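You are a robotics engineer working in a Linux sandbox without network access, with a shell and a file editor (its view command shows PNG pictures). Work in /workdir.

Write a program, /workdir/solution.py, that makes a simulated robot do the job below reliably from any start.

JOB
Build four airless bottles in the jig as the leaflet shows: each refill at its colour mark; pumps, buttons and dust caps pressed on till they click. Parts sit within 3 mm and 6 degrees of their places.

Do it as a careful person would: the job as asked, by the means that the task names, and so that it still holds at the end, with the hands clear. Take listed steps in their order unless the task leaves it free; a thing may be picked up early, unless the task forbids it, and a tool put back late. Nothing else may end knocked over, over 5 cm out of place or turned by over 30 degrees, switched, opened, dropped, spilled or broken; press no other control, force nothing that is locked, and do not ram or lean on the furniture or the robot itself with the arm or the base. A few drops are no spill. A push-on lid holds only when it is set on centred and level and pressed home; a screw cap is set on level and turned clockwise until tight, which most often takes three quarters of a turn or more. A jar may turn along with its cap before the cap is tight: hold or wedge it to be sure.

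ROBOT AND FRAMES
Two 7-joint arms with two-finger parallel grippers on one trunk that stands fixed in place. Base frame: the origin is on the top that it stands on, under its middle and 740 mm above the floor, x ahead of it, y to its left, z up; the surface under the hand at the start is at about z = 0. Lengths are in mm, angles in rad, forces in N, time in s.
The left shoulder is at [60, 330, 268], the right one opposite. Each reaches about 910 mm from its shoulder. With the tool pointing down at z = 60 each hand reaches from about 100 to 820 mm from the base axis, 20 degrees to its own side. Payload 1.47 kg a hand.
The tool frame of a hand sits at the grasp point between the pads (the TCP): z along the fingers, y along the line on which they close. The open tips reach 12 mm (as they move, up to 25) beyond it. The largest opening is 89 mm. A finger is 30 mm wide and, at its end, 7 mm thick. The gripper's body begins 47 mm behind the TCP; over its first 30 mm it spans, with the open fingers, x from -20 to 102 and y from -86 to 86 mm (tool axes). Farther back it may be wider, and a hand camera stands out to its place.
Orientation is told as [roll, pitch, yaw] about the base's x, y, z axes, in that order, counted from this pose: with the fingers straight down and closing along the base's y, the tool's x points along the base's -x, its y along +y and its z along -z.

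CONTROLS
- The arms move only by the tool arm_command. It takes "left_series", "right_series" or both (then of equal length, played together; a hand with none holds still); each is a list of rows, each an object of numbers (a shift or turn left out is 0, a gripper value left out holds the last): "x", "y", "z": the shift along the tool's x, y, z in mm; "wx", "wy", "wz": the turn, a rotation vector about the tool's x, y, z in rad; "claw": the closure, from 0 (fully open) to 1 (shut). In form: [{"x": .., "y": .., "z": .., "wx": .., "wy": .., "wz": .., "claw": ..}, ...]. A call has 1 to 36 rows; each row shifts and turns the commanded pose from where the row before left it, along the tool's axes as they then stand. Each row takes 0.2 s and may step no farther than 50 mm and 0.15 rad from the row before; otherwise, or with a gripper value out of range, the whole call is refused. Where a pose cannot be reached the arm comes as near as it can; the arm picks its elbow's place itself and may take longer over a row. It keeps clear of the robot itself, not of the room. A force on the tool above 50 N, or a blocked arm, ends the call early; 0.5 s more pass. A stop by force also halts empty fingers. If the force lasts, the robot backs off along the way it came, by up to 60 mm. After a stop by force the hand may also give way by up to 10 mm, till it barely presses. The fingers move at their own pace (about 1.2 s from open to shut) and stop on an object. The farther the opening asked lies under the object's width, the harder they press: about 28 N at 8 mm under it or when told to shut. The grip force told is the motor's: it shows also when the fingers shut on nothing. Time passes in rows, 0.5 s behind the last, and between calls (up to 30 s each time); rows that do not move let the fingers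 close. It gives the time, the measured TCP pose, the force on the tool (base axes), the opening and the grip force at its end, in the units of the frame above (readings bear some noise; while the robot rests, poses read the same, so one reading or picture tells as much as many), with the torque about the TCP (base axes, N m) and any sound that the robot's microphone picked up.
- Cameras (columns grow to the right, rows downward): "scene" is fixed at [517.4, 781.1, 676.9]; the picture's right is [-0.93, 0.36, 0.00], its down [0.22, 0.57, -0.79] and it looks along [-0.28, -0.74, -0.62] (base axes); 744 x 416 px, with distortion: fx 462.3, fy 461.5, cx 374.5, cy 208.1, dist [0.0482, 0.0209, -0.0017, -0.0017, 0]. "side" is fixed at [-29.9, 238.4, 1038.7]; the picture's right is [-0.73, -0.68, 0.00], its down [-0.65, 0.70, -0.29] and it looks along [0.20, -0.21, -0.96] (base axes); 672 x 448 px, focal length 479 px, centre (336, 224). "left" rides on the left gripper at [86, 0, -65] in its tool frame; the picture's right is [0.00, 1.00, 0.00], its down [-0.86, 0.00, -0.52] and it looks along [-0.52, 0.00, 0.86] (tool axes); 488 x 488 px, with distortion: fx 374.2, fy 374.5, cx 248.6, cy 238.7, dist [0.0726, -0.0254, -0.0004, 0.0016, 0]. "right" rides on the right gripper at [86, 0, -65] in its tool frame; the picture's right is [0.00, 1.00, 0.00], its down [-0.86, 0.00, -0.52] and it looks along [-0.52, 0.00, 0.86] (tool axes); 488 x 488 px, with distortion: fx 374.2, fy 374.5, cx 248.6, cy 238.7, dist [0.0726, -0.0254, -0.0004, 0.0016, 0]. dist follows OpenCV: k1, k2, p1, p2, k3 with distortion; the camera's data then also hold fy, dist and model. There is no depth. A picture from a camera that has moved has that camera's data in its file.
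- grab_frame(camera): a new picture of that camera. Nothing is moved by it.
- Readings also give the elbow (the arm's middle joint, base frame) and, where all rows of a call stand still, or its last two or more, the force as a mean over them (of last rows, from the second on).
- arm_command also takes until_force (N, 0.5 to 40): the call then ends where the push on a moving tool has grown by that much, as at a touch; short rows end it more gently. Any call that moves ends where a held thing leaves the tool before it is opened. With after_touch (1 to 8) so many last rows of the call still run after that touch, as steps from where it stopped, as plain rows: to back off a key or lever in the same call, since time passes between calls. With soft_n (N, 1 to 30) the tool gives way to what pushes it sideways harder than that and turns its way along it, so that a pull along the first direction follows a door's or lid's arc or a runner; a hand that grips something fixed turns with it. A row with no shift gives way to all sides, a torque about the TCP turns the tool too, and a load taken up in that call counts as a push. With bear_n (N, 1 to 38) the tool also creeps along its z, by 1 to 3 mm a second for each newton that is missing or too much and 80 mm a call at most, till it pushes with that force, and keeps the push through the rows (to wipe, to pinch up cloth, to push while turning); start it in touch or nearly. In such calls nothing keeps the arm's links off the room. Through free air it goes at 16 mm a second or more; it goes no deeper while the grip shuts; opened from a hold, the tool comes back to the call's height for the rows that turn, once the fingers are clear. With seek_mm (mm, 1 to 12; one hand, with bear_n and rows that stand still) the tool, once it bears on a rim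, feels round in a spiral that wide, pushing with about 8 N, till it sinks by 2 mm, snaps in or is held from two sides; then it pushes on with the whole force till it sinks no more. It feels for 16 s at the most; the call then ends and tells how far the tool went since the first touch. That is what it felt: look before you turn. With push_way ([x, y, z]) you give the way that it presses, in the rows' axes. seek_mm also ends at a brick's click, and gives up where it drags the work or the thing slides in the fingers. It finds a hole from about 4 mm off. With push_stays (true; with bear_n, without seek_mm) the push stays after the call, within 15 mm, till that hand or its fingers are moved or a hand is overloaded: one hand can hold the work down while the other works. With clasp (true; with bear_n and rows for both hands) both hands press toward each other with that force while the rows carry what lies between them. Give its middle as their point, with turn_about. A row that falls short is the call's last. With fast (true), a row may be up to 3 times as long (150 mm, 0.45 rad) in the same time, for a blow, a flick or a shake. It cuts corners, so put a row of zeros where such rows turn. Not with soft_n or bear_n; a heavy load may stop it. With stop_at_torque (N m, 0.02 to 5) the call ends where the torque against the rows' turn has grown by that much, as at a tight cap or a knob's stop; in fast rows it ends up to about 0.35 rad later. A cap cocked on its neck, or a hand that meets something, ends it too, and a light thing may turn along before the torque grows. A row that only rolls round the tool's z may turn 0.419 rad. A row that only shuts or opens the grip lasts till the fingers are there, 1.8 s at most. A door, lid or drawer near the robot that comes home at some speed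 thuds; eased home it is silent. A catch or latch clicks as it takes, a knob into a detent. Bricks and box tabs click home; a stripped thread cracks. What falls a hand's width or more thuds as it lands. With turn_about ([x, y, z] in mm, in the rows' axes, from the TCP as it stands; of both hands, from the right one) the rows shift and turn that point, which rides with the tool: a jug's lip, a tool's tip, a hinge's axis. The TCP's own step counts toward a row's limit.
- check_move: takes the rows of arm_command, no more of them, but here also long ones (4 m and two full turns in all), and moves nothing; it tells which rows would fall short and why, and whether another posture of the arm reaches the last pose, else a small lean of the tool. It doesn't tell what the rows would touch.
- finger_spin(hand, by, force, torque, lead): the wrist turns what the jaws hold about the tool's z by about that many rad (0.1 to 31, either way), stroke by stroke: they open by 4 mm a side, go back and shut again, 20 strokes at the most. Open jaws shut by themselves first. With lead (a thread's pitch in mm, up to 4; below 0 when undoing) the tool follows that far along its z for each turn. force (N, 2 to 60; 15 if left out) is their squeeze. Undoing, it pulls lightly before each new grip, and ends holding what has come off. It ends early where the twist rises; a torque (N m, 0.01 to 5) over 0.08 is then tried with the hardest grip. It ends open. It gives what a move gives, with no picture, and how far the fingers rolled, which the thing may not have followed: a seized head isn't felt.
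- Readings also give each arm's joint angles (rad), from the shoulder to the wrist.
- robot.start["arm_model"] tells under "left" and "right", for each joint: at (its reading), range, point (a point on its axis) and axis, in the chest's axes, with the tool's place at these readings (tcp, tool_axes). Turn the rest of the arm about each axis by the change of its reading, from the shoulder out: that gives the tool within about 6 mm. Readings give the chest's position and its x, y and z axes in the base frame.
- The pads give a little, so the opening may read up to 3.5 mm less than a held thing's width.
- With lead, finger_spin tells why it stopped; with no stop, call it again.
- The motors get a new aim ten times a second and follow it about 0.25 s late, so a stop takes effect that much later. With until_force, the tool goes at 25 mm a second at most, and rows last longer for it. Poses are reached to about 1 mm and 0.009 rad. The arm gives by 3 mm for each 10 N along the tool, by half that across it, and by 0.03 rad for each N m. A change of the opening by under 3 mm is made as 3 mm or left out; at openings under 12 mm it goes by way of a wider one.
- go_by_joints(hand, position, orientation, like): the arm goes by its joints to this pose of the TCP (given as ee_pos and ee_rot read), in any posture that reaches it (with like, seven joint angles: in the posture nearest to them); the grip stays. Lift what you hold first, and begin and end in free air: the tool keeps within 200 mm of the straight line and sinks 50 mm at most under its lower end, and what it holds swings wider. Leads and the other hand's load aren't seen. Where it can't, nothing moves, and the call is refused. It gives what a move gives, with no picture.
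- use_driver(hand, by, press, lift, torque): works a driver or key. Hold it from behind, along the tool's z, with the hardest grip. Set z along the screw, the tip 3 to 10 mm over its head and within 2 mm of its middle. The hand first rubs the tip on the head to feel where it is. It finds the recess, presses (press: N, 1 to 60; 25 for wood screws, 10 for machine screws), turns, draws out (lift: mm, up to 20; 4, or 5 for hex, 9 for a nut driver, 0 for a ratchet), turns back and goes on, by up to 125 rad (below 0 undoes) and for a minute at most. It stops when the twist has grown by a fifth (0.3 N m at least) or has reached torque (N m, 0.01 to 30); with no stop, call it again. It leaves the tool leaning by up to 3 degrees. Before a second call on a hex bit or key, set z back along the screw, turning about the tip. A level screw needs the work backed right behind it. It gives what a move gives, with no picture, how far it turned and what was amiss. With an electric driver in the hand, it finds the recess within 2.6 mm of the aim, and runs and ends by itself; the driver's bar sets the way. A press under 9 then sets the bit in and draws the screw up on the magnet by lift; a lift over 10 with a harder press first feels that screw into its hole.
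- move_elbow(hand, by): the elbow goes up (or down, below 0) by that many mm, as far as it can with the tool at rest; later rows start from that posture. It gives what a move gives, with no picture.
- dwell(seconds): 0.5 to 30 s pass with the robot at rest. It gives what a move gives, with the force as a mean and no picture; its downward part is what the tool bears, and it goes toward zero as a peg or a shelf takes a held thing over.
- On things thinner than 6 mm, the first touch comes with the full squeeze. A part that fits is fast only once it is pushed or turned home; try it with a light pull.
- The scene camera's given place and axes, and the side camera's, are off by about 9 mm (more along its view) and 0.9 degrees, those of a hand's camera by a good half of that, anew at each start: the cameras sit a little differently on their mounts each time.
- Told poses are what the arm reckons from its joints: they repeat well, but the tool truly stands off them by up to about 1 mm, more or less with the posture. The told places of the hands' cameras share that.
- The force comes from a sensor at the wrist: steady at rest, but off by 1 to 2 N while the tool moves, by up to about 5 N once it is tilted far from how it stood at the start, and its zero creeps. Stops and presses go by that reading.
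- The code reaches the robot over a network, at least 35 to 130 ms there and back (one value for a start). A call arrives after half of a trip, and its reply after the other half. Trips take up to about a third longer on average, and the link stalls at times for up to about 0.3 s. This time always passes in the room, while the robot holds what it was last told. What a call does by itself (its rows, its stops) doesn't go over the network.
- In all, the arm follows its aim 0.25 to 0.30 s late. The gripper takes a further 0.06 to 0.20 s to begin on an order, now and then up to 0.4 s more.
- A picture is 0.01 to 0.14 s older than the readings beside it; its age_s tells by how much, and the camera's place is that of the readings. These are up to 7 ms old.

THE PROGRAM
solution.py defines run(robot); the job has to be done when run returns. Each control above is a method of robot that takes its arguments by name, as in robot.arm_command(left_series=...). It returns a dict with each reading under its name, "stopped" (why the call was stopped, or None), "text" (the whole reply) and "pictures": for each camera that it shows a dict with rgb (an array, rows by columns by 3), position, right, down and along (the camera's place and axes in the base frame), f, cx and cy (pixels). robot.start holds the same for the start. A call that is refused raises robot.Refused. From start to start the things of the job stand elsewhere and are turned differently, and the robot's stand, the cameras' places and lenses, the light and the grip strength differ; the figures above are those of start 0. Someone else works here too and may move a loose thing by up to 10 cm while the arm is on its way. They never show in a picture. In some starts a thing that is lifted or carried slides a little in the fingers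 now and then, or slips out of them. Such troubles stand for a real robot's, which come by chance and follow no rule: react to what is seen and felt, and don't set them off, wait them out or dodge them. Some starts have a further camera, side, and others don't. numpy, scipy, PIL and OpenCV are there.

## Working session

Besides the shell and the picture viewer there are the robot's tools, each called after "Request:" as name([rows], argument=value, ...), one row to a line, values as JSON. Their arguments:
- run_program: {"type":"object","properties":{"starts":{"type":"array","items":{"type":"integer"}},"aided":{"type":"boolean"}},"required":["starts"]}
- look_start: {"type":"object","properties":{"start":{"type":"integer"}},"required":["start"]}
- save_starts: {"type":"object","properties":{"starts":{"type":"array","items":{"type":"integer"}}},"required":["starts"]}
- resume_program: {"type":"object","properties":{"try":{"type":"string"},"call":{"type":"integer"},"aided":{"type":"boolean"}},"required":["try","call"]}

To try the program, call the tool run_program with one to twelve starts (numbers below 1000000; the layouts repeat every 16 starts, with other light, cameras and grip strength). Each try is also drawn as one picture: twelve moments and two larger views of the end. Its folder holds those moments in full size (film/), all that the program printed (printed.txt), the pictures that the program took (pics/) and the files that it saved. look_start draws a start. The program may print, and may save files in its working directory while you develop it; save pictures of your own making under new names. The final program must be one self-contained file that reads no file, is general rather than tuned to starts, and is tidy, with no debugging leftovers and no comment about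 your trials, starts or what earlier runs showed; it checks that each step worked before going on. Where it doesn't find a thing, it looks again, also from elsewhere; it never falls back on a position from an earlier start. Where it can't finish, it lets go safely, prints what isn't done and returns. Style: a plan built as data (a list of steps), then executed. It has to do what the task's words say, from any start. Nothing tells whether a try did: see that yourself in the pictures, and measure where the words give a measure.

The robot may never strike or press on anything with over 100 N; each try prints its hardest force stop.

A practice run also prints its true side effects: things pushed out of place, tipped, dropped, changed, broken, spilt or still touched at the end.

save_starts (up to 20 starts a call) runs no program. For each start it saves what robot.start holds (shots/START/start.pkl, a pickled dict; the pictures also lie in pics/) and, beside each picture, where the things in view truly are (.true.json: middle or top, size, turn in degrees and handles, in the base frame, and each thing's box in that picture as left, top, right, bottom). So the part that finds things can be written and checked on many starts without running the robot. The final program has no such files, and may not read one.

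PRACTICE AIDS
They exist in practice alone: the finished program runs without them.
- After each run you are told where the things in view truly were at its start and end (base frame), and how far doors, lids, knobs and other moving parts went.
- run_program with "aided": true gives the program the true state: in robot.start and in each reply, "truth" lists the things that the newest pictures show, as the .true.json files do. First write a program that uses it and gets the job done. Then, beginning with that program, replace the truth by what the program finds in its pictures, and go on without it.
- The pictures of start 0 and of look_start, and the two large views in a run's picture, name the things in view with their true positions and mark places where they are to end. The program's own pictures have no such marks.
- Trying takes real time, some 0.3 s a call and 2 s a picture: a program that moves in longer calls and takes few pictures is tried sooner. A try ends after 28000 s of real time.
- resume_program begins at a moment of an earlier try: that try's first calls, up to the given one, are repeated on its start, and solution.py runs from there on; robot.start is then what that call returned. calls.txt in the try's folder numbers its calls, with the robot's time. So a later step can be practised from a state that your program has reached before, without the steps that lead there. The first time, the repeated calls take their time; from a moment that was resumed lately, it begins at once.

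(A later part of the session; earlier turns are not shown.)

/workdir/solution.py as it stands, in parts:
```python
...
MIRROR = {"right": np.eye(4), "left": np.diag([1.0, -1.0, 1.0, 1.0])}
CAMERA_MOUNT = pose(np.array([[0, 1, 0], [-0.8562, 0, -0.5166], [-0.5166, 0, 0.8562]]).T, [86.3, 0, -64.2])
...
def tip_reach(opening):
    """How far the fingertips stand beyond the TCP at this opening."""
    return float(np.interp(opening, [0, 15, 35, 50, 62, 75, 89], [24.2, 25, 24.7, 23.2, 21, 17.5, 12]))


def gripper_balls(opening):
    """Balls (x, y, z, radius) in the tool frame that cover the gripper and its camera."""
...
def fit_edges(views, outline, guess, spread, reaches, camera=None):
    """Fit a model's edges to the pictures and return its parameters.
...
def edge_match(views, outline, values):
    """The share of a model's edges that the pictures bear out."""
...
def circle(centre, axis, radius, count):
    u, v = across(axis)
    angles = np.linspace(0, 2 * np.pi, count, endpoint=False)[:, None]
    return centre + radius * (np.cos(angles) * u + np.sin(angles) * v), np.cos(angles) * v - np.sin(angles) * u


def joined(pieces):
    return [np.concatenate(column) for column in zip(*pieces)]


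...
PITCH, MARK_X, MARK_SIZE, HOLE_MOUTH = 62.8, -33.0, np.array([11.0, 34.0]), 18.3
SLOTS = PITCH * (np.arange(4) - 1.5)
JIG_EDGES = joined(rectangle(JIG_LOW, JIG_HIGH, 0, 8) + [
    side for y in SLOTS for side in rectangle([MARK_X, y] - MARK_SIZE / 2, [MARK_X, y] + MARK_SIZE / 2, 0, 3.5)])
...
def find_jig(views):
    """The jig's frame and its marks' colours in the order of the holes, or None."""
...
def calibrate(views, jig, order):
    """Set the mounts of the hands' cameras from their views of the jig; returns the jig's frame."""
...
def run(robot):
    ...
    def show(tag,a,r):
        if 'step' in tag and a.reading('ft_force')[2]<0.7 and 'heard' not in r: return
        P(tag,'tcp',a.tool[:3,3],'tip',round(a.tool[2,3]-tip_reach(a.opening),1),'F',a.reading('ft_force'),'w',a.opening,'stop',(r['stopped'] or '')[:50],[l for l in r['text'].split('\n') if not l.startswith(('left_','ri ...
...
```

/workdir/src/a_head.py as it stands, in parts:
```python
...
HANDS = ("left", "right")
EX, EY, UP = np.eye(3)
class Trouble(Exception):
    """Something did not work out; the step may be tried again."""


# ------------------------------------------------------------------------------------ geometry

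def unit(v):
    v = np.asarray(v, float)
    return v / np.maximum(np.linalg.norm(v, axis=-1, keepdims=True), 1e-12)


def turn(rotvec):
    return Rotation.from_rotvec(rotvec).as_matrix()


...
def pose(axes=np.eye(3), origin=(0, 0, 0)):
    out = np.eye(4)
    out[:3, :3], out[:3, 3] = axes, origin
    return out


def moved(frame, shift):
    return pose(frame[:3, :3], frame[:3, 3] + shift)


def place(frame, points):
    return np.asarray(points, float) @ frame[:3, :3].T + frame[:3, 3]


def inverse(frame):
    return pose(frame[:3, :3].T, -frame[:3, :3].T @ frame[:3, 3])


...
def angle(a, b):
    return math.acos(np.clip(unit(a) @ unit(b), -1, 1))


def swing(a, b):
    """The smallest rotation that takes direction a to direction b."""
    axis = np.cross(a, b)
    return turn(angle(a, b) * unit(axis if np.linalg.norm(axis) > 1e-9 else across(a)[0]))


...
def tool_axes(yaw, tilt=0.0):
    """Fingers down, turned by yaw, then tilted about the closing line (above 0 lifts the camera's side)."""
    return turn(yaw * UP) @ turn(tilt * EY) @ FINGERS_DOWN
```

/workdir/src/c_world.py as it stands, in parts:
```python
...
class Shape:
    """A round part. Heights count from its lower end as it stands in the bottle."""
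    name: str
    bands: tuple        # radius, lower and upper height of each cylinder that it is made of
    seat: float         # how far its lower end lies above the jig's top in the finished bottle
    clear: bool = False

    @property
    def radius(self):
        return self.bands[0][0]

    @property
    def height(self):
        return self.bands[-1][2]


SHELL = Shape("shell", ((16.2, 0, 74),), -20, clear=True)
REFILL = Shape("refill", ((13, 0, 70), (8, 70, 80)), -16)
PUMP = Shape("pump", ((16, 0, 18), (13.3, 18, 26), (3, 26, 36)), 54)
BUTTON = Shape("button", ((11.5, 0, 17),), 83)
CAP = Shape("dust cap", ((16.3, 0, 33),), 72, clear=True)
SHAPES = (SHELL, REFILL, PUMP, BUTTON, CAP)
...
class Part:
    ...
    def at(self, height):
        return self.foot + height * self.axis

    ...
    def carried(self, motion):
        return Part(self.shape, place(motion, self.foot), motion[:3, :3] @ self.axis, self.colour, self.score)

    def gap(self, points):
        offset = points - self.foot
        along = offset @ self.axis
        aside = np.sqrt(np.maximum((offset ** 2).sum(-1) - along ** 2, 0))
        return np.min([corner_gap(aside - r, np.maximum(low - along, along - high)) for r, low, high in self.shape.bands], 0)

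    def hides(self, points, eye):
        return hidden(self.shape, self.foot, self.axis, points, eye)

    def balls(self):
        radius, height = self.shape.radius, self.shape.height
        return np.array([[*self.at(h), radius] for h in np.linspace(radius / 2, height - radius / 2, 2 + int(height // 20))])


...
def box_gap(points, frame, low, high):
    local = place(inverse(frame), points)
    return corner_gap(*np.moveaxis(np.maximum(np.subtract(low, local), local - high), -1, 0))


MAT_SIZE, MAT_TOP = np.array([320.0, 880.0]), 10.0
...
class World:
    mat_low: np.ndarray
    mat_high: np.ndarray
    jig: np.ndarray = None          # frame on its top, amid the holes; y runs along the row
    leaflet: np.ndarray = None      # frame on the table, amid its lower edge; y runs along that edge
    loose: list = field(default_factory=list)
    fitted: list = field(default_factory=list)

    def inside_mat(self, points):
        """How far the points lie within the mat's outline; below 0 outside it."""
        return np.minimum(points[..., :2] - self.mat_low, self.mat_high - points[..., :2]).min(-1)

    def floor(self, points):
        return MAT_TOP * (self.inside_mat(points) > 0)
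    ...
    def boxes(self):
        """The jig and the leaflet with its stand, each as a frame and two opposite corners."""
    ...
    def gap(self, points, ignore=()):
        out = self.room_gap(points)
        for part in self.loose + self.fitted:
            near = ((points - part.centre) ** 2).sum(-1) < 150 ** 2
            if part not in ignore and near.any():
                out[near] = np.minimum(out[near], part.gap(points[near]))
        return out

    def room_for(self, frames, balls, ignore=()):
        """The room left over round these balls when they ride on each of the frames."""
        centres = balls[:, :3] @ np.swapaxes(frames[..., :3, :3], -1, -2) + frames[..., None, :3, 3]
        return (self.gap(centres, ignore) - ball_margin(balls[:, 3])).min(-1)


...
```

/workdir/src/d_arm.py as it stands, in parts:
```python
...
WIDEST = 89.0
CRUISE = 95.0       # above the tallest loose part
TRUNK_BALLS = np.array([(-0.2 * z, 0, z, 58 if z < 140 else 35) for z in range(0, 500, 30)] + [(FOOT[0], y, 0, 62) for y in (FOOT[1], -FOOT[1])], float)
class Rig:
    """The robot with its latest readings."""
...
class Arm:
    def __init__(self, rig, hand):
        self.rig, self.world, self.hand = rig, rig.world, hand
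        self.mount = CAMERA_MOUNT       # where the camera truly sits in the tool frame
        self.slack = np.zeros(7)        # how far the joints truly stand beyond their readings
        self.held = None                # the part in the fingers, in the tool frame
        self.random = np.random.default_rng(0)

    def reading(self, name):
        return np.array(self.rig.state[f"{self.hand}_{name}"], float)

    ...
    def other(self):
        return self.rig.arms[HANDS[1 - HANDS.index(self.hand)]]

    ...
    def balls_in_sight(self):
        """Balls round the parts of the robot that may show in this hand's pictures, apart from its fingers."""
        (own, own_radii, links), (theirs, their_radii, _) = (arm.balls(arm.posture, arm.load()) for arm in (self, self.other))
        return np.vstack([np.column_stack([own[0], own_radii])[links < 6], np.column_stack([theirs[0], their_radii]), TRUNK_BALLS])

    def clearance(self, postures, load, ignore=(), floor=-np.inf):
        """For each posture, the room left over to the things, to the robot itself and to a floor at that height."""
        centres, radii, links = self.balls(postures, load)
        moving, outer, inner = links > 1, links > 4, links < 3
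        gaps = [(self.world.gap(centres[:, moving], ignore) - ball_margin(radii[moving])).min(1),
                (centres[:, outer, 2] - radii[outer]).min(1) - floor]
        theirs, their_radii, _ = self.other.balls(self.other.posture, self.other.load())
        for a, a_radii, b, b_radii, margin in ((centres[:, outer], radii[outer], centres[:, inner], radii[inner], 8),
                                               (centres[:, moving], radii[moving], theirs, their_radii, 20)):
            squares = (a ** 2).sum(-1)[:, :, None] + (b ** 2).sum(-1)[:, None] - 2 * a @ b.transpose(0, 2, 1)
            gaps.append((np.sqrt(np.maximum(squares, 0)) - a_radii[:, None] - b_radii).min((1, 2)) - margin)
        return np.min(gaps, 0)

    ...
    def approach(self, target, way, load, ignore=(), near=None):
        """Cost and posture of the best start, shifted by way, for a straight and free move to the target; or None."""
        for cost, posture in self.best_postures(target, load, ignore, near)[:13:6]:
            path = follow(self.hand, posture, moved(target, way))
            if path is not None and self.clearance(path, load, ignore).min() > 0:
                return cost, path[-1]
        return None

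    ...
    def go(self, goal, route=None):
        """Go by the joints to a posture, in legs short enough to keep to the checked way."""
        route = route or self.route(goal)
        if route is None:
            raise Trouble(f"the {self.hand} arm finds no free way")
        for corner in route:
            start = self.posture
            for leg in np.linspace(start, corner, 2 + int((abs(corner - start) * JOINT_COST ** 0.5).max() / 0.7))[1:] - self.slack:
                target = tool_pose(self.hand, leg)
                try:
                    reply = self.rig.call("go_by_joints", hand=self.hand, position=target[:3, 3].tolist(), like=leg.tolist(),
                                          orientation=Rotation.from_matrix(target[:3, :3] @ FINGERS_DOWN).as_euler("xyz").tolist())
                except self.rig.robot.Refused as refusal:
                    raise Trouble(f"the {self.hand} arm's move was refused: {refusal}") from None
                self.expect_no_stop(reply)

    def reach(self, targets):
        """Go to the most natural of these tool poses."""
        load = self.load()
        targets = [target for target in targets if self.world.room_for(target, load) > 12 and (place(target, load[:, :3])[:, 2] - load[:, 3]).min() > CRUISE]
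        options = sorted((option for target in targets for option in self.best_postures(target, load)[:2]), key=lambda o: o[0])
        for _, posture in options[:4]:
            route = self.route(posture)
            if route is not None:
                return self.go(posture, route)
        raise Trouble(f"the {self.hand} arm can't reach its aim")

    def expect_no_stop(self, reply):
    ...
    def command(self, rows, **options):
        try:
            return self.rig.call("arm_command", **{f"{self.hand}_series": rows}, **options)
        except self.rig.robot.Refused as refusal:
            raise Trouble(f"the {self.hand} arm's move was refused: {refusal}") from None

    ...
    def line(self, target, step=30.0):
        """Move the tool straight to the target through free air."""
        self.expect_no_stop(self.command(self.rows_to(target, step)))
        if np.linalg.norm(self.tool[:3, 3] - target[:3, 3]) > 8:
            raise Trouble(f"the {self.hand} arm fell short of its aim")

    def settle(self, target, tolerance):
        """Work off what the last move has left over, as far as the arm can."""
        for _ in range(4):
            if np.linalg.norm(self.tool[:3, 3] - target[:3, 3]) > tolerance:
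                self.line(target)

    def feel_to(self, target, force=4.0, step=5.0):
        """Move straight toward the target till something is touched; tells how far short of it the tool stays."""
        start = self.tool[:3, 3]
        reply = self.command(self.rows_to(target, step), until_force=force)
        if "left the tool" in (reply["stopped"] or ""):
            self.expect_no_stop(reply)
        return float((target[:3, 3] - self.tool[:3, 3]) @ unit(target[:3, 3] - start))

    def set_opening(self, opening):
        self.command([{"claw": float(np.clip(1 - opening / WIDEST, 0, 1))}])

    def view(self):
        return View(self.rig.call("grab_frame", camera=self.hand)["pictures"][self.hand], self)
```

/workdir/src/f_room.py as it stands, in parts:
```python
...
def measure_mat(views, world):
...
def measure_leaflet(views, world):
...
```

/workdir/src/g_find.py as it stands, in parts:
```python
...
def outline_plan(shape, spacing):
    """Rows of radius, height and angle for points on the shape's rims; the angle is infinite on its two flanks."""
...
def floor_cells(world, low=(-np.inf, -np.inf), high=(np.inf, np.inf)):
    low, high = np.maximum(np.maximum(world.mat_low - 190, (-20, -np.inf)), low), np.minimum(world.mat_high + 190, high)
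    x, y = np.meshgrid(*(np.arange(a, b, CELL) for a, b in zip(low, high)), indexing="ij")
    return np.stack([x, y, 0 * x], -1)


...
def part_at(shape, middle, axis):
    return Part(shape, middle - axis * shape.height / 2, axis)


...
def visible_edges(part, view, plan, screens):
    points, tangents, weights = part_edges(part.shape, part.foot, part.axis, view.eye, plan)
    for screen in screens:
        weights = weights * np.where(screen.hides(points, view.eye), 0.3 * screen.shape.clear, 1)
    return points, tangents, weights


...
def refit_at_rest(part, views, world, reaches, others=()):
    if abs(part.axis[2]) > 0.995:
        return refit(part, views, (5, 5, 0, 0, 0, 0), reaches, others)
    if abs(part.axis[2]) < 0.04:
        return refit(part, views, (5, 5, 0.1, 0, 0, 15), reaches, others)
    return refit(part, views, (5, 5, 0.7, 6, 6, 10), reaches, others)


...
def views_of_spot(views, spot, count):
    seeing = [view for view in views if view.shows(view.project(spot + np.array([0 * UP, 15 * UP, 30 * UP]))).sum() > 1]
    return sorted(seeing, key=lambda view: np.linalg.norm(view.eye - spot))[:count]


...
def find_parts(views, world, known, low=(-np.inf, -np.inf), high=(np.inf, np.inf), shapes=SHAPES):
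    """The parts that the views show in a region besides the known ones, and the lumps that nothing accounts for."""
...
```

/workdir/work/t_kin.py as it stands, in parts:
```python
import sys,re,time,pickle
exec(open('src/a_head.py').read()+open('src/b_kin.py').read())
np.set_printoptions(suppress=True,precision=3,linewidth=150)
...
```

View /workdir/work/m.png

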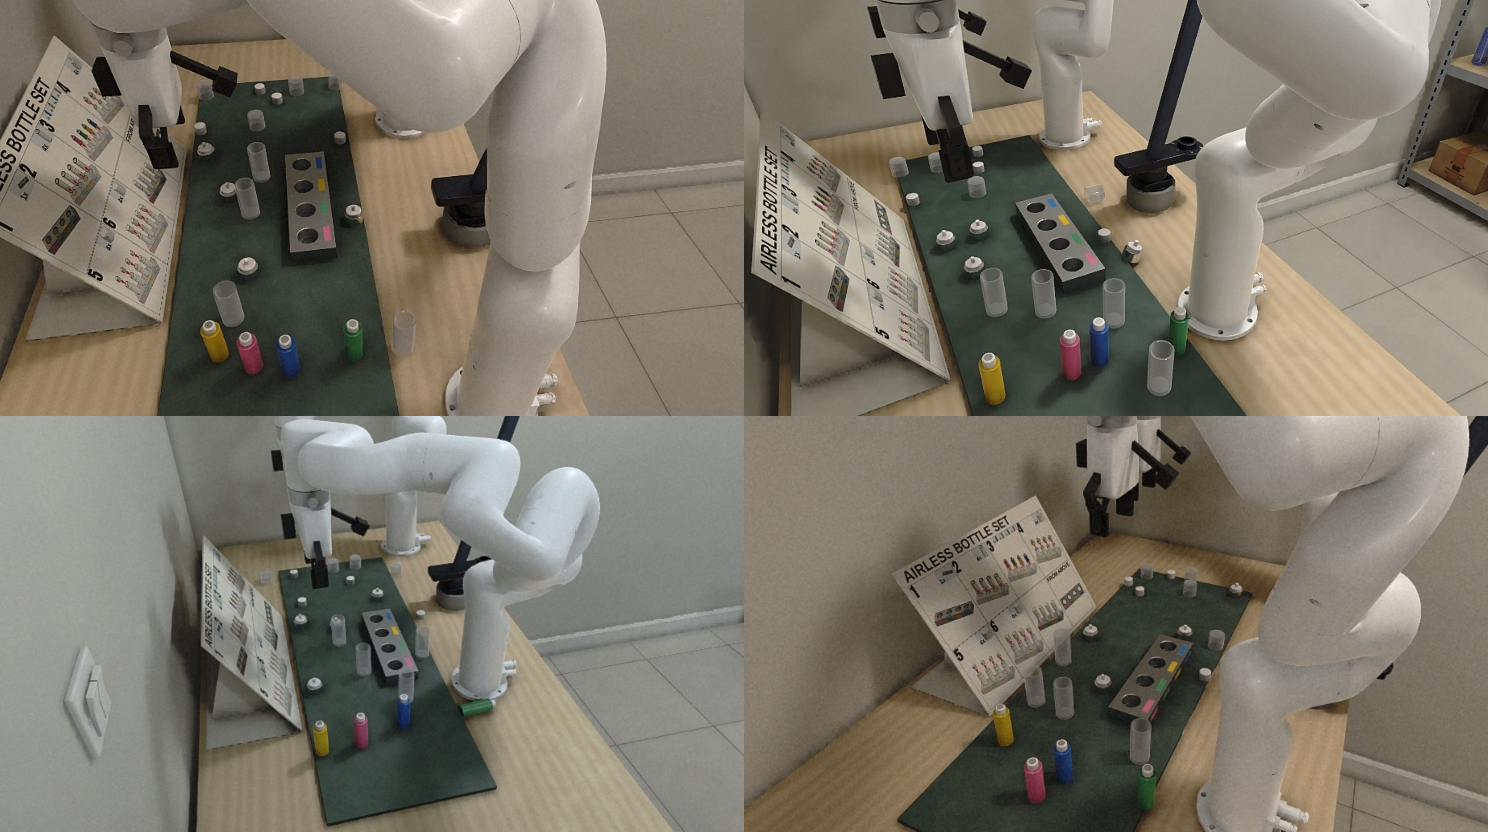

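```bash
cd /workdir && python3 - <<'EOF'
p='src/d_arm.py'; s=open(p).read()
s=s.replace('''        self.random = np''','''        self.rest = None                # the posture in which it waits while the other arm works
        self.random = np''')
s=s.replace('''self.other.balls(self.other.posture, self.other.load())
        for a,''','''self.other.balls(self.other.posture if self.other.rest is None else self.other.rest, self.other.load())
        for a,''')
s=s.replace('''            raise Trouble(f"the {self.hand} arm finds no free way")
''','''            raise NoWay(f"the {self.hand} arm finds no free way")
        if self.other.rest is not None:
            self.other.park()
''')
s=s.replace('''        raise Trouble(f"the {self.hand} arm can't reach its aim")
''','''        raise NoWay(f"the {self.hand} arm can't reach its aim")

    def park(self):
        if self.rest is None:
            self.reach([pose(tool_axes(yaw), place(MIRROR[self.hand], (310, -400, 470))) for yaw in YAWS])
            self.rest = self.posture
        elif abs(self.posture - self.rest).max() > 0.1:
            self.go(self.rest)
''')
s=s.replace('''CRUISE = 95.0''','''YAWS = np.linspace(-np.pi, np.pi, 12, endpoint=False)
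CRUISE = 95.0''')
open(p,'w').write(s)
p='src/a_head.py'; s=open(p).read()
s=s.replace('''may be tried again."""
''','''may be tried again."""


class NoWay(Trouble):
    """A move could not be planned, and nothing has moved."""
''')
open(p,'w').write(s)
p='src/c_world.py'; s=open(p).read()
s=s.replace('''    mat_low: np.ndarray
    mat_high: np.ndarray
''','''    """What is known of the workplace. Till the mat is found, a small one keeps the arms well off the walls."""
    mat_low: tuple = (100, -300)
    mat_high: tuple = (420, 300)
''')
s=s.replace('''    @property
    def centre(self):''','''    @property
    def upright(self):
        return self.axis[2] > 0.995

    @property
    def frame(self):
        """At its foot, with z along its axis and, unless it stands, y level."""
        side = EY if abs(self.axis[2]) > 0.995 else unit(np.cross(self.axis, UP))
        ahead = unit(np.cross(side, self.axis))
        return pose(np.column_stack([ahead, np.cross(self.axis, ahead), self.axis]), self.foot)

    @property
    def centre(self):''')
open(p,'w').write(s)
EOF
cat > src/h_look.py <<'EOF'


# ------------------------------------------------------------------------------------ looking round

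STRAIGHT_DOWN = 0.54        # the tool's tilt at which its camera looks straight down
JIG_VIEWS = ((0, 0.1, 270), (1.0, 0.5, 200), (2.1, -0.1, 230), (3.1, 0.3, 320), (-2.1, 0.1, 190), (-1.0, -0.1, 300), (-1.6, 0.5, 260))
SURVEY_X, SURVEY_Y = (0, 160, 320), (40, 200, 360, 520, 680, 840)


def look(arm, spot, distance, tilts=(STRAIGHT_DOWN, 0.25, 0.0, -0.25), yaws=YAWS):
    """A list with a view of the spot at the first of these tilts that the arm can reach; empty if there is none."""
    for tilt in tilts:
        frames = [pose(tool_axes(yaw, tilt)) for yaw in yaws]
        try:
            arm.reach([moved(frame, spot - place(frame @ CAMERA_MOUNT, (0, 0, distance))) for frame in frames])
        except NoWay:
            continue
        return [arm.view()]
    return []


def arms_near(rig, spot):
    return [rig.arms[hand] for hand in (HANDS if spot[1] > 0 else HANDS[::-1])]


def look_round(rig, spot, distance, count=3):
    """Slanting views of a spot from up to so many sides."""
    views = []
    for arm in arms_near(rig, spot):
        for yaw in (0, 2.1, -2.1, 3.1, 1.0, -1.0):
            if len(views) < count and all(angle(view.frame[:3, 0], turn(yaw * UP) @ -EY) > 0.7 for view in views):
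                views += look(arm, spot, distance, (-0.1, 0.15), (yaw - 0.3, yaw, yaw + 0.3))
    return views


def survey(rig, arm):
    """Views from above of this arm's side of the mat."""
    spots = [np.array([*(rig.world.mat_low + (x, y)), MAT_TOP]) for i, y in enumerate(SURVEY_Y) for x in SURVEY_X[::(-1) ** i]]
    return [view for spot in spots if arms_near(rig, spot)[0] is arm for view in look(arm, spot, 330) or look(arm, spot, 420)]


def measure_workplace(rig):
    """Find the jig, calibrate the cameras on it, measure the mat and the leaflet; returns the views taken."""
    world, views = rig.world, []
    for arm in rig.arms.values():
        arm.park()
    for spot in ((260, 120, 0), (260, -120, 0), (340, 200, 0), (180, 60, 0), (340, -200, 0), (260, 350, 0), (260, -350, 0)):
        views += look(arms_near(rig, spot)[0], spot, 450)
        if found := find_jig(views):
            break
    else:
        raise Trouble("the jig is not to be seen")
    world.jig, world.colours = found
    world.mat_low = world.jig[:2, 3] - JIG_ON_MAT
    world.mat_high = world.mat_low + MAT_SIZE
    for arm in arms_near(rig, spot):
        for yaw, tilt, distance in JIG_VIEWS:
            views += look(arm, world.jig[:3, 3], distance, (tilt,), (yaw - 0.3, yaw, yaw + 0.3))
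        views += survey(rig, arm)
    world.jig = calibrate(views, world.jig, world.colours)
    measure_mat(views, world)
    measure_leaflet(views, world)
    return views


def take_stock(rig, views):
    """Note the loose parts that these views show, with a closer look at whatever is doubtful or doesn't stand upright."""
    world = rig.world
    world.loose, rest = find_parts(views, world, world.fitted)
    doubtful = [part.centre for part in world.loose if part.score < SURE or not part.upright]
    for spot in doubtful + [lump.mean(0) + 15 * UP for lump in rest]:
        review(rig, spot, look_round(rig, spot, 200) + views_of_spot(views, spot, 2))


def review(rig, spot, views, reach=30):
    """Replace what is noted near this spot by what these views show there."""
    world = rig.world
    others = [part for part in world.loose if np.linalg.norm((part.centre - spot)[:2]) > reach]
    found, _ = find_parts(views, world, others + world.fitted, spot[:2] - reach - 25, spot[:2] + reach + 25)
    world.loose = others + found
EOF
cat > src/i_grip.py <<'EOF'


# ------------------------------------------------------------------------------- choosing the grip

PAD_HALF_WIDTH, PAD_LENGTH = 15.0, 39.0
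GRIP_FROM = {SHELL: 52, REFILL: 59, PUMP: 4, BUTTON: 4.5, CAP: 14}      # the fingers stay above this height of a part
FREE_FALL = {REFILL: 13.0}      # a refill is let go this far above its seat, where the fingers meet the shell
ROLLS = np.array([pose(turn(roll * UP)) for roll in np.linspace(0, 2 * np.pi, 24, endpoint=False)])


@dataclass
class Move:
    """How a part gets to a goal: the tool's place in the part's frame at either end, and the postures above them."""
    arm: Arm
    part: Part
    goal: Part
    opening: float
    at_pick: np.ndarray
    lift: np.ndarray
    above_pick: np.ndarray
    at_goal: np.ndarray
    above_goal: np.ndarray


def grips(shape, pitches, anywhere):
    """Places of the tool in a part's frame at these pitches from its axis, the better ones first."""
    _, _, top = shape.bands[0]
    heights, tip, found = np.arange(0.5, top), tip_reach(2 * shape.radius), []
    lows = {GRIP_FROM[shape], max(top / 2 - 12, 2), 2} if anywhere else {GRIP_FROM[shape]}
    for (rank, pitch), low, depth in itertools.product(enumerate(pitches), lows, (10, 5, 2)):
        height = low + depth * abs(math.cos(pitch)) + PAD_HALF_WIDTH * abs(math.sin(pitch))
        axes = tool_axes(0, pitch)
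        frame = pose(axes, (height if abs(pitch) < 1.6 else top - height) * UP - (tip - depth) * axes[:, 2])
        x, _, z = place(inverse(frame), heights[:, None] * UP).T
        bearing = ((abs(x) < PAD_HALF_WIDTH) & (z < tip) & (z > tip - PAD_LENGTH)).sum()
        if bearing >= 6 and (pitch or depth == 10):
            found.append((rank + 25 / bearing + 1.5 / depth, frame))
    return [frame for _, frame in sorted(found, key=lambda option: option[0])]


def best_approach(arm, frames, load, ways, near=None):
    """Of these tool poses, the best that the arm can come to in a straight line: (index, way, posture at its start) or None."""
    room, options = arm.world.room_for(frames, load), []
    costs = 6 / (2 + np.clip(room, 0, 12)) + frames[:, 2, 2]
    for i in sorted(np.flatnonzero(room > 0), key=lambda i: costs[i] + 0.3 * arm.random.uniform())[:40]:
        for way in ways(frames[i]):
            if found := arm.approach(frames[i], way, load, near=near):
                options.append((costs[i] + found[0], i, way, found[1]))
                break
        if len(options) == 8:
            break
    return min(options, key=lambda option: option[0])[1:] if options else None


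def plan_move(rig, part, goals, choices):
    """The best way to bring the part to one of the goals with one of these grips, or None."""
    width, rise = 2 * part.shape.radius, CRUISE + 10 - min(part.foot[2], part.at(part.shape.height)[2]) + part.shape.radius * (not part.upright)

    def ways_up(frame):
        return [rise * UP] + ([rise * unit(UP - frame[:3, 2]) / unit(UP - frame[:3, 2])[2]] if -0.97 < frame[2, 2] < 0 else [])

    for grip, spare in itertools.product(choices, (18, 9)):
        picks, drops = part.frame @ ROLLS @ grip, np.concatenate([goal.frame @ ROLLS @ grip for goal in goals])
        closed_room = rig.world.room_for(picks, gripper_balls(width), [part])
        picks, load = picks[closed_room > 0], gripper_balls(width + spare)
        if not len(picks) or rig.world.room_for(drops, load).max() <= 0:
            continue
        for arm in arms_near(rig, part.centre + goals[0].centre / 2):
            pick = best_approach(arm, picks, load, ways_up)
            drop = pick and best_approach(arm, drops, load, lambda frame: [CRUISE * UP], pick[2])
            if drop:
                goal = goals[drop[0] // len(ROLLS)]
                return Move(arm, part, goal, width + spare, inverse(part.frame) @ picks[pick[0]], *pick[1:], inverse(goal.frame) @ drops[drop[0]], drop[2])
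    return None


def open_spots(world, part):
    """A few places on the mat with room all round, the roomiest and nearest first."""
    cells = floor_cells(world, world.mat_low + 45, world.mat_high - 60)[::8, ::8].reshape(-1, 3) + MAT_TOP * UP
    others = [other.gap(cells + 10 * UP) for other in world.loose if other is not part]
    room = np.min(others + [box_gap(cells + 10 * UP, *box) for box in world.boxes()], 0)
    merit = np.minimum(room, 90) - 0.08 * np.linalg.norm(cells - part.centre, axis=1) - 0.1 * abs(np.linalg.norm(cells, axis=1) - 400)
    spots = []
    for i in np.argsort(-merit):
        if room[i] > part.shape.radius + 25 and len(spots) < 5 and all(np.linalg.norm(cells[i] - spot) > 70 for spot in spots):
            spots.append(cells[i])
    return spots


def plan_seating(rig, part, seat):
    goal = Part(part.shape, seat.at(FREE_FALL.get(part.shape, 0)), UP)
    return plan_move(rig, part, [goal], grips(part.shape, (0, 0.2, -0.2, 0.4, -0.4, 0.6), False))


def plan_standing_up(rig, part):
    goals = [Part(part.shape, spot, UP) for spot in open_spots(rig.world, part)]
    return goals and plan_move(rig, part, goals, grips(part.shape, (0.8, 0.95, 0.65, 1.05, 0.4, 0, -0.4, -0.7), True))


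def plan_laying_down(rig, part):
    radius = part.shape.radius
    goals = [part_at(part.shape, spot + radius * UP, turn(yaw * UP) @ EX) for spot in open_spots(rig.world, part)[:2] for yaw in YAWS[::2]]
    return goals and plan_move(rig, part, goals, grips(part.shape, (1.57, 1.25, 1.9, 2.2, 2.45, 0.9, -1.25, -1.9, -2.3, -0.9), True))
EOF
cat > src/j_skill.py <<'EOF'


# --------------------------------------------------------------------------------- handling a part

SQUEEZE = 9.0           # how far under a part's width the fingers are told to close
HOVER = 22.0            # the gap between a part and its bottle while both are measured
HARDEST_PUSH = 42.0
ENTRY = {SHELL: 20, REFILL: 70, PUMP: 10, BUTTON: 7, CAP: 28}       # how far above its seat a part first meets what it goes into or over
CLICKS = (PUMP, BUTTON, CAP)


def seat_of(world, shape, hole):
    return Part(shape, place(world.jig, (0, SLOTS[hole], shape.seat)), UP, world.colours[hole] if shape is REFILL else None)


def confirm(arm, part, views):
    """Measure a loose part anew in these views."""
    world = arm.world
    seen = refit_at_rest(part, views, world, (3, 1.5, 1), world.loose + world.fitted)
    if seen.score < LIKELY or np.linalg.norm(seen.centre - part.centre) > 5:
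        raise Trouble(f"the {part.shape.name} is not where it was seen")
    part.foot, part.axis = seen.foot, seen.axis


def check_hold(arm):
    if abs(arm.opening - 2 * arm.held.shape.radius) > 3.5:
        raise Trouble(f"the {arm.held.shape.name} is not in the fingers")


def pick(move):
    arm, part = move.arm, move.part
    arm.go(move.above_pick)
    arm.set_opening(move.opening)
    views = [arm.view()]
    confirm(arm, part, views)
    arm.line(moved(part.frame @ move.at_pick, 45 * unit(move.lift)))
    confirm(arm, part, views + [arm.view()])
    target = part.frame @ move.at_pick
    if arm.feel_to(target) > 2.5:
        raise Trouble(f"the fingers met something on their way to the {part.shape.name}")
    arm.settle(target, 0.8)
    arm.set_opening(2 * part.shape.radius - SQUEEZE)
    held = part.carried(inverse(arm.tool))
    held.axis = unit(held.axis * [1, 0, 1])
    arm.held = part_at(part.shape, held.centre * [1, 0, 1], held.axis)
    arm.world.loose.remove(part)
    check_hold(arm)
    arm.line(moved(arm.tool, move.lift), 20)
    check_hold(arm)


def measure_hold(arm, view, scene):
    """Note how the part lies in the fingers; returns how far the scene appears shifted in the same view.

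    scene(shift) gives the edges of what lies under the part.
    """
    expected, plan = arm.held, outline_plan(arm.held.shape, 2.5)

    def held(values):
        return part_at(expected.shape, expected.centre + values[:3], turn(values[3:6] / 100) @ expected.axis)

    def outline(view, values):
        part = held(values).carried(view.tool)
        points, tangents, weights = scene(values[6:])
        return joined([visible_edges(part, view, plan, []), (points, tangents, weights * ~part.hides(points, view.eye))])

    values = fit_edges([view], outline, np.zeros(9), (2, 0.4, 2, 0.3, 3, 0.3, 1, 1, 0.3), (2.5, 1.5, 1, 0.7, 0.5))
    arm.held = held(values)
    arm.held.score = edge_match([view], outline, values)
    return values[6:]


def bottle_edges(world, seat, view):
    """The edges of what a part is to go into or onto, as a function of its shift."""
    below = [part for part in world.fitted if np.linalg.norm((part.foot - seat.foot)[:2]) < 10]
    if below:
        edges = joined([visible_edges(part, view, outline_plan(part.shape, 2.5), [p for p in world.fitted if p is not part]) for part in below[-2:]])
    else:
        points, tangents = joined([circle(seat.at(-seat.shape.seat), UP, HOLE_MOUTH, 40), (place(world.jig, JIG_EDGES[0]), JIG_EDGES[1] @ world.jig[:3, :3].T)])
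        covered = np.any([part.hides(points, view.eye) for part in world.fitted], 0)
        edges = points, tangents, 1.0 * (np.linalg.norm(points - seat.foot, axis=1) < 75) * ~covered
    return lambda shift: (edges[0] + shift, *edges[1:])


def tool_for(arm, goal):
    """The tool's pose, nearest to its present one, that puts the held part at the goal."""
    tool = arm.tool
    axes = swing(tool[:3, :3] @ arm.held.axis, goal.axis) @ tool[:3, :3]
    return pose(axes, goal.foot - axes @ arm.held.foot)


def aim(arm, seat):
    """Bring the held part over its seat, measuring both; returns the seat as the hand's camera has it."""
    aimed = seat
    for _ in range(4):
        hover = moved(tool_for(arm, aimed), (ENTRY[seat.shape] + HOVER) * UP)
        arm.line(hover, 15)
        check_hold(arm)
        view = arm.view()
        aimed = seat.carried(pose(origin=measure_hold(arm, view, bottle_edges(arm.world, seat, view))))
        after = moved(tool_for(arm, aimed), (ENTRY[seat.shape] + HOVER) * UP)
        if np.linalg.norm(after[:3, 3] - hover[:3, 3]) < 1.5 and angle(after[:3, 2], hover[:3, 2]) < 0.03:
            return aimed
    raise Trouble(f"the {seat.shape.name} doesn't keep still in the fingers")


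def push(arm, force, travel):
    """Push straight down in small steps till it clicks, or till the force or the travel is used up; tells if it clicked."""
    start, clicked = arm.tool, False
    for _ in range(40):
        offset = arm.tool[:3, 3] - start[:3, 3]
        if clicked or arm.reading("ft_force")[2] > force or -offset[2] > travel:
            break
        clicked = "heard" in arm.shift(-0.6 * offset * [1, 1, 0] - 1.5 * UP)
    for _ in range(4):
        if (load := arm.reading("ft_force")[2]) > 3:
            arm.shift(0.6 * (start[:3, 3] - arm.tool[:3, 3]) * [1, 1, 0] + (load - 1) / 2.8 * UP)
    return clicked


def let_go(arm, opening, rise):
    arm.set_opening(opening)
    arm.held = None
    arm.line(moved(arm.tool, rise * UP), 20)


def insert(move, seat):
    """Put the held part on its seat and press it home; tells if it clicked."""
    arm, shape = move.arm, seat.shape
    arm.go(move.above_goal)
    aimed = aim(arm, seat)
    home = tool_for(arm, aimed)
    entry, target = moved(home, (ENTRY[shape] + 3) * UP), moved(home, FREE_FALL.get(shape, -1.0) * UP)
    arm.line(entry, 10)
    arm.settle(entry, 0.4)
    clicked = False
    for attempt in range(3):
        if arm.feel_to(target, 5) < 3.5:
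            break
        clicked = "heard" in arm.command([{}] * 3, bear_n=8, seek_mm=3, push_way=(arm.tool[:3, :3].T @ -UP).tolist()) or clicked
    else:
        raise Trouble(f"the {shape.name} doesn't go in")
    if shape in CLICKS and not clicked:
        clicked = push(arm, HARDEST_PUSH, 5)
    let_go(arm, move.opening, 60)
    return clicked


def set_down(move):
    arm, world = move.arm, move.arm.world
    arm.go(move.above_goal)
    check_hold(arm)
    target = tool_for(arm, move.goal)
    arm.line(moved(target, 12 * UP), 20)
    if arm.feel_to(moved(target, -3 * UP), 3) > 6:
        raise Trouble(f"something is in the way of the {move.part.shape.name}")
    part = arm.held.carried(arm.tool)
    let_go(arm, move.opening, CRUISE)
    review(arm.rig, part.centre, [arm.view()] + look_round(arm.rig, part.centre, 200, 2))


def press_with_fingertips(arm, seat):
    arm.set_opening({SHELL: 20, PUMP: 9}.get(seat.shape, 0))
    top = seat.at(seat.shape.bands[1][2] if seat.shape is PUMP else seat.shape.height)
    arm.reach([pose(tool_axes(yaw), top + (tip_reach(arm.opening) + 45) * UP) for yaw in YAWS])
    arm.feel_to(moved(arm.tool, -46 * UP))
    clicked = push(arm, HARDEST_PUSH if seat.shape in CLICKS else 12, 12)
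    arm.line(moved(arm.tool, 50 * UP))
    return clicked
EOF
cat > src/k_plan.py <<'EOF'


# ---------------------------------------------------------------------------------------- the plan

def choose_move(rig, seat):
    """The next move toward filling this seat, and whether it ends there."""
    parts = [part for part in rig.world.loose if part.shape is seat.shape and part.colour == seat.colour]
    if not parts:
        raise Trouble(f"no {seat.shape.name} is to be seen")
    parts.sort(key=lambda part: (not part.upright, np.linalg.norm(part.centre - seat.centre)))
    for part in parts:
        if move := plan_seating(rig, part, seat):
            return move, True
    for planner, part in itertools.product((plan_standing_up, plan_laying_down), parts):
        if move := planner(rig, part):
            return move, False
    raise Trouble(f"no {seat.shape.name} can be reached")


def fit_part(rig, shape, hole):
    seat = seat_of(rig.world, shape, hole)
    for _ in range(4):
        move, final = choose_move(rig, seat)
        pick(move)
        if final:
            break
        set_down(move)
    clicked = insert(move, seat)
    rig.world.fitted.append(seat)
    move.arm.view()
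    if shape in CLICKS and not clicked:
        press_with_fingertips(move.arm, seat)


def run(robot):
    rig = Rig(robot, World())
    take_stock(rig, measure_workplace(rig))
    for shape in SHAPES:
        for hole in range(4):
            fit_part(rig, shape, hole)
    for arm in rig.arms.values():
        arm.park()
EOF
python3 - <<'EOF'
p='/workdir/src/d_arm.py'; s=open(p).read()
s=s.replace('''    def settle(self''','''    def shift(self, way):
        """One small step of the aim, whatever the tool bears on; returns the reply."""
        return self.command([dict(zip("xyz", (self.tool[:3, :3].T @ way).tolist())), {}, {}])

    def settle(self''')
open(p,'w').write(s)
p='/workdir/src/c_world.py'; s=open(p).read()
s=s.replace('''    loose: list''','''    colours: list = None            # of the marks, in the order of the holes
    loose: list''')
open(p,'w').write(s)
EOF
cat > work/z_dev.py <<'EOF'


# ---- development logging (not part of the final program)
import pickle, time, traceback, sys
_LOG, _OUT, _N, _RIG = [], open('out.txt', 'w'), [0], []
np.set_printoptions(suppress=True, precision=2, linewidth=200)
def P(*x): print(f"[{_N[0]:4d} {_RIG[0].state['t'] if _RIG else 0:6.1f}]", *x, file=_OUT, flush=True)
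def _pk(p): return None if p is None else (SHAPES.index(p.shape), p.foot.copy(), p.axis.copy(), p.colour, p.score)
def _d(x):
    if isinstance(x, Part): return f"{x.shape.name}{x.centre.round(1)}{'' if x.axis[2] > .9999 else x.axis.round(3)}{x.colour or ''}({x.score:.2f})"
    if isinstance(x, Arm): return x.hand
    if isinstance(x, Move): return f"Move({x.arm.hand} {_d(x.part)} -> {_d(x.goal)} pitch {np.degrees(np.arccos(-x.at_pick[2, 2])):.0f} open {x.opening} toolz {(x.part.frame @ x.at_pick)[:3, 2]})"
    if isinstance(x, Shape): return x.name
    if isinstance(x, (list, tuple)): return '[' + ' '.join(_d(y) for y in x if not isinstance(y, View)) + ']'
    if isinstance(x, np.ndarray) and x.size < 8: return str(x.round(2))
    if isinstance(x, (bool, int, str, np.bool_)) or x is None: return str(x)
    if isinstance(x, float): return f'{x:.2f}'
    return ''
_call = Rig.call
def _logged(self, control, **a):
    if not _RIG: _RIG.append(self)
    r = _call(self, control, **a); _N[0] += 1
    h = a.get('hand') or a.get('camera') or ('left' if 'left_series' in a else 'right')
    if control == 'grab_frame' and h in self.arms:
        W = self.world; stack = [f.name for f in traceback.extract_stack() if not f.name.startswith(('_', '<'))]
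        _LOG.append(dict(n=_N[0], hand=h, stack=stack[-6:], state={k: v for k, v in self.state.items() if k not in ('pictures', 'text')},
            cam={k: v for k, v in r['pictures'][h].items() if k != 'rgb'}, held=_pk(self.arms[h].held), loose=[_pk(p) for p in W.loose], fitted=[_pk(p) for p in W.fitted]))
    elif control != 'go_by_joints' or r['stopped']:
        arm = self.arms[h]; rows = a.get(h + '_series', [])
        P('      .', h[0], len(rows), {k: v for k, v in a.items() if k in ('until_force', 'bear_n', 'seek_mm')} or '', arm.tool[:3, 3].round(1), 'F', arm.reading('ft_force').round(1), 'w', arm.opening, r.get('heard', ''), (r['stopped'] or '')[:110],
          ' '.join(l for l in r['text'].split('\n') if not l.startswith(('left_', 'right', 't:', 'chest', 'left j', 'stopped', 'taken', 'heard')))[:200])
    return r
Rig.call = _logged
_DEPTH = [0]
def _trace(name):
    f = globals()[name]
    def _g(*a, **k):
        t = time.process_time(); P(' ' * _DEPTH[0] + '>', name, *[_d(x) for x in a]); _DEPTH[0] += 1
        try: r = f(*a, **k)
        except Exception as e:
            _DEPTH[0] -= 1; P(' ' * _DEPTH[0] + '!', name, type(e).__name__, e); raise
        _DEPTH[0] -= 1
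        extra = ''
        if name == 'measure_hold': extra = _d(a[0].held)
        if name == 'confirm': extra = _d(a[1])
        if name in ('take_stock',): extra = '\n' + '\n'.join('        ' + _d(p) for p in sorted(a[0].world.loose, key=lambda p: SHAPES.index(p.shape)))
        P(' ' * _DEPTH[0] + '<', name, _d(r), extra, f'{time.process_time() - t:.1f}s'); return r
    globals()[name] = _g
for _name in 'measure_workplace take_stock review find_parts choose_move pick confirm measure_hold aim insert push set_down press_with_fingertips fit_part check_seat recover final_check find_again which_end'.split():
    if _name in globals(): _trace(_name)
_run = run
def run(robot):
    try: _run(robot)
    except Exception: P(traceback.format_exc()); print(traceback.format_exc()[-300:])
    R = _RIG[0]; W = R.world
    pickle.dump((_LOG, (W.mat_low, W.mat_high, W.jig, W.leaflet, W.colours), {h: (a.mount, a.slack) for h, a in R.arms.items()}), open('log.pkl', 'wb'))
EOF
cat > mk.sh <<'EOF'
cd /workdir; cat src/[a-x]_*.py > solution.py
[ "$1" = final ] || cat work/z_dev.py "$@" >> solution.py
python3 -m py_compile solution.py && rm -rf __pycache__
EOF
bash mk.sh
```

```text
(no output)
```

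Request:
run_program(starts=[1])

```text
start 1: the program ran to its end; ended at 178 s after 116 calls; force stops 0; side effects: none; picture: runs/013_start1/film.png
truly, at the start (base frame, mm): outer shell middle [164.0, 224.0, 37.0], turned 137.0 degrees; serum refill middle [382.0, 229.0, 50.0], turned 14.0 degrees; outer shell middle [370.0, -178.0, 47.0], turned -26.0 degrees; serum refill middle [238.0, 230.0, 50.0], turned 159.0 degrees; outer shell middle [390.0, -81.0, 47.0], turned -91.0 degrees; serum refill middle [431.0, 203.0, 50.0], turned -144.0 degrees; outer shell middle [414.0, 142.0, 47.0], turned -18.0 degrees; serum refill middle [330.0, 241.0, 50.0], turned -96.0 degrees; airless pump middle [206.0, -39.0, 28.0], turned -164.0 degrees; push button middle [207.0, -269.0, 19.0], turned 104.0 degrees; dust cap middle [196.0, -473.0, 27.0], turned -114.0 degrees; airless pump middle [391.0, 58.0, 28.0], turned 77.0 degrees; push button middle [371.0, -473.0, 19.0], turned -151.0 degrees; dust cap middle [492.0, -472.0, 27.0], turned 173.0 degrees; airless pump middle [428.0, -129.0, 28.0], turned 79.0 degrees; push button middle [495.0, -340.0, 19.0], turned 60.0 degrees
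truly, at the end (base frame, mm): outer shell middle [164.0, 224.0, 37.0], turned 137.0 degrees; serum refill middle [382.0, 229.0, 50.0], turned 14.0 degrees; outer shell middle [370.0, -178.0, 47.0], turned -26.0 degrees; serum refill middle [238.0, 230.0, 50.0], turned 159.0 degrees; outer shell middle [390.0, -81.0, 47.0], turned -91.0 degrees; serum refill middle [431.0, 203.0, 50.0], turned -144.0 degrees; outer shell middle [414.0, 142.0, 47.0], turned -18.0 degrees; serum refill middle [330.0, 241.0, 50.0], turned -96.0 degrees; airless pump middle [206.0, -39.0, 28.0], turned -164.0 degrees; push button middle [207.0, -269.0, 19.0], turned 104.0 degrees; dust cap middle [196.0, -473.0, 27.0], turned -114.0 degrees; airless pump middle [391.0, 58.0, 28.0], turned 77.0 degrees; push button middle [371.0, -473.0, 19.0], turned -151.0 degrees; dust cap middle [492.0, -472.0, 27.0], turned 173.0 degrees; airless pump middle [428.0, -129.0, 28.0], turned 79.0 degrees; push button middle [495.0, -340.0, 19.0], turned 60.0 degrees
 line 567, in reach
    return self.go(posture, route)
           ~~~~~~~^^^^^^^^^^^^^^^^
  File "solution.py", line 556, in go
    raise Trouble(f"the {self.hand} arm's move was refused: {refusal}") from None
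<run_path>.Trouble: the left arm's move was refused: it found no way there; nothing moved
```

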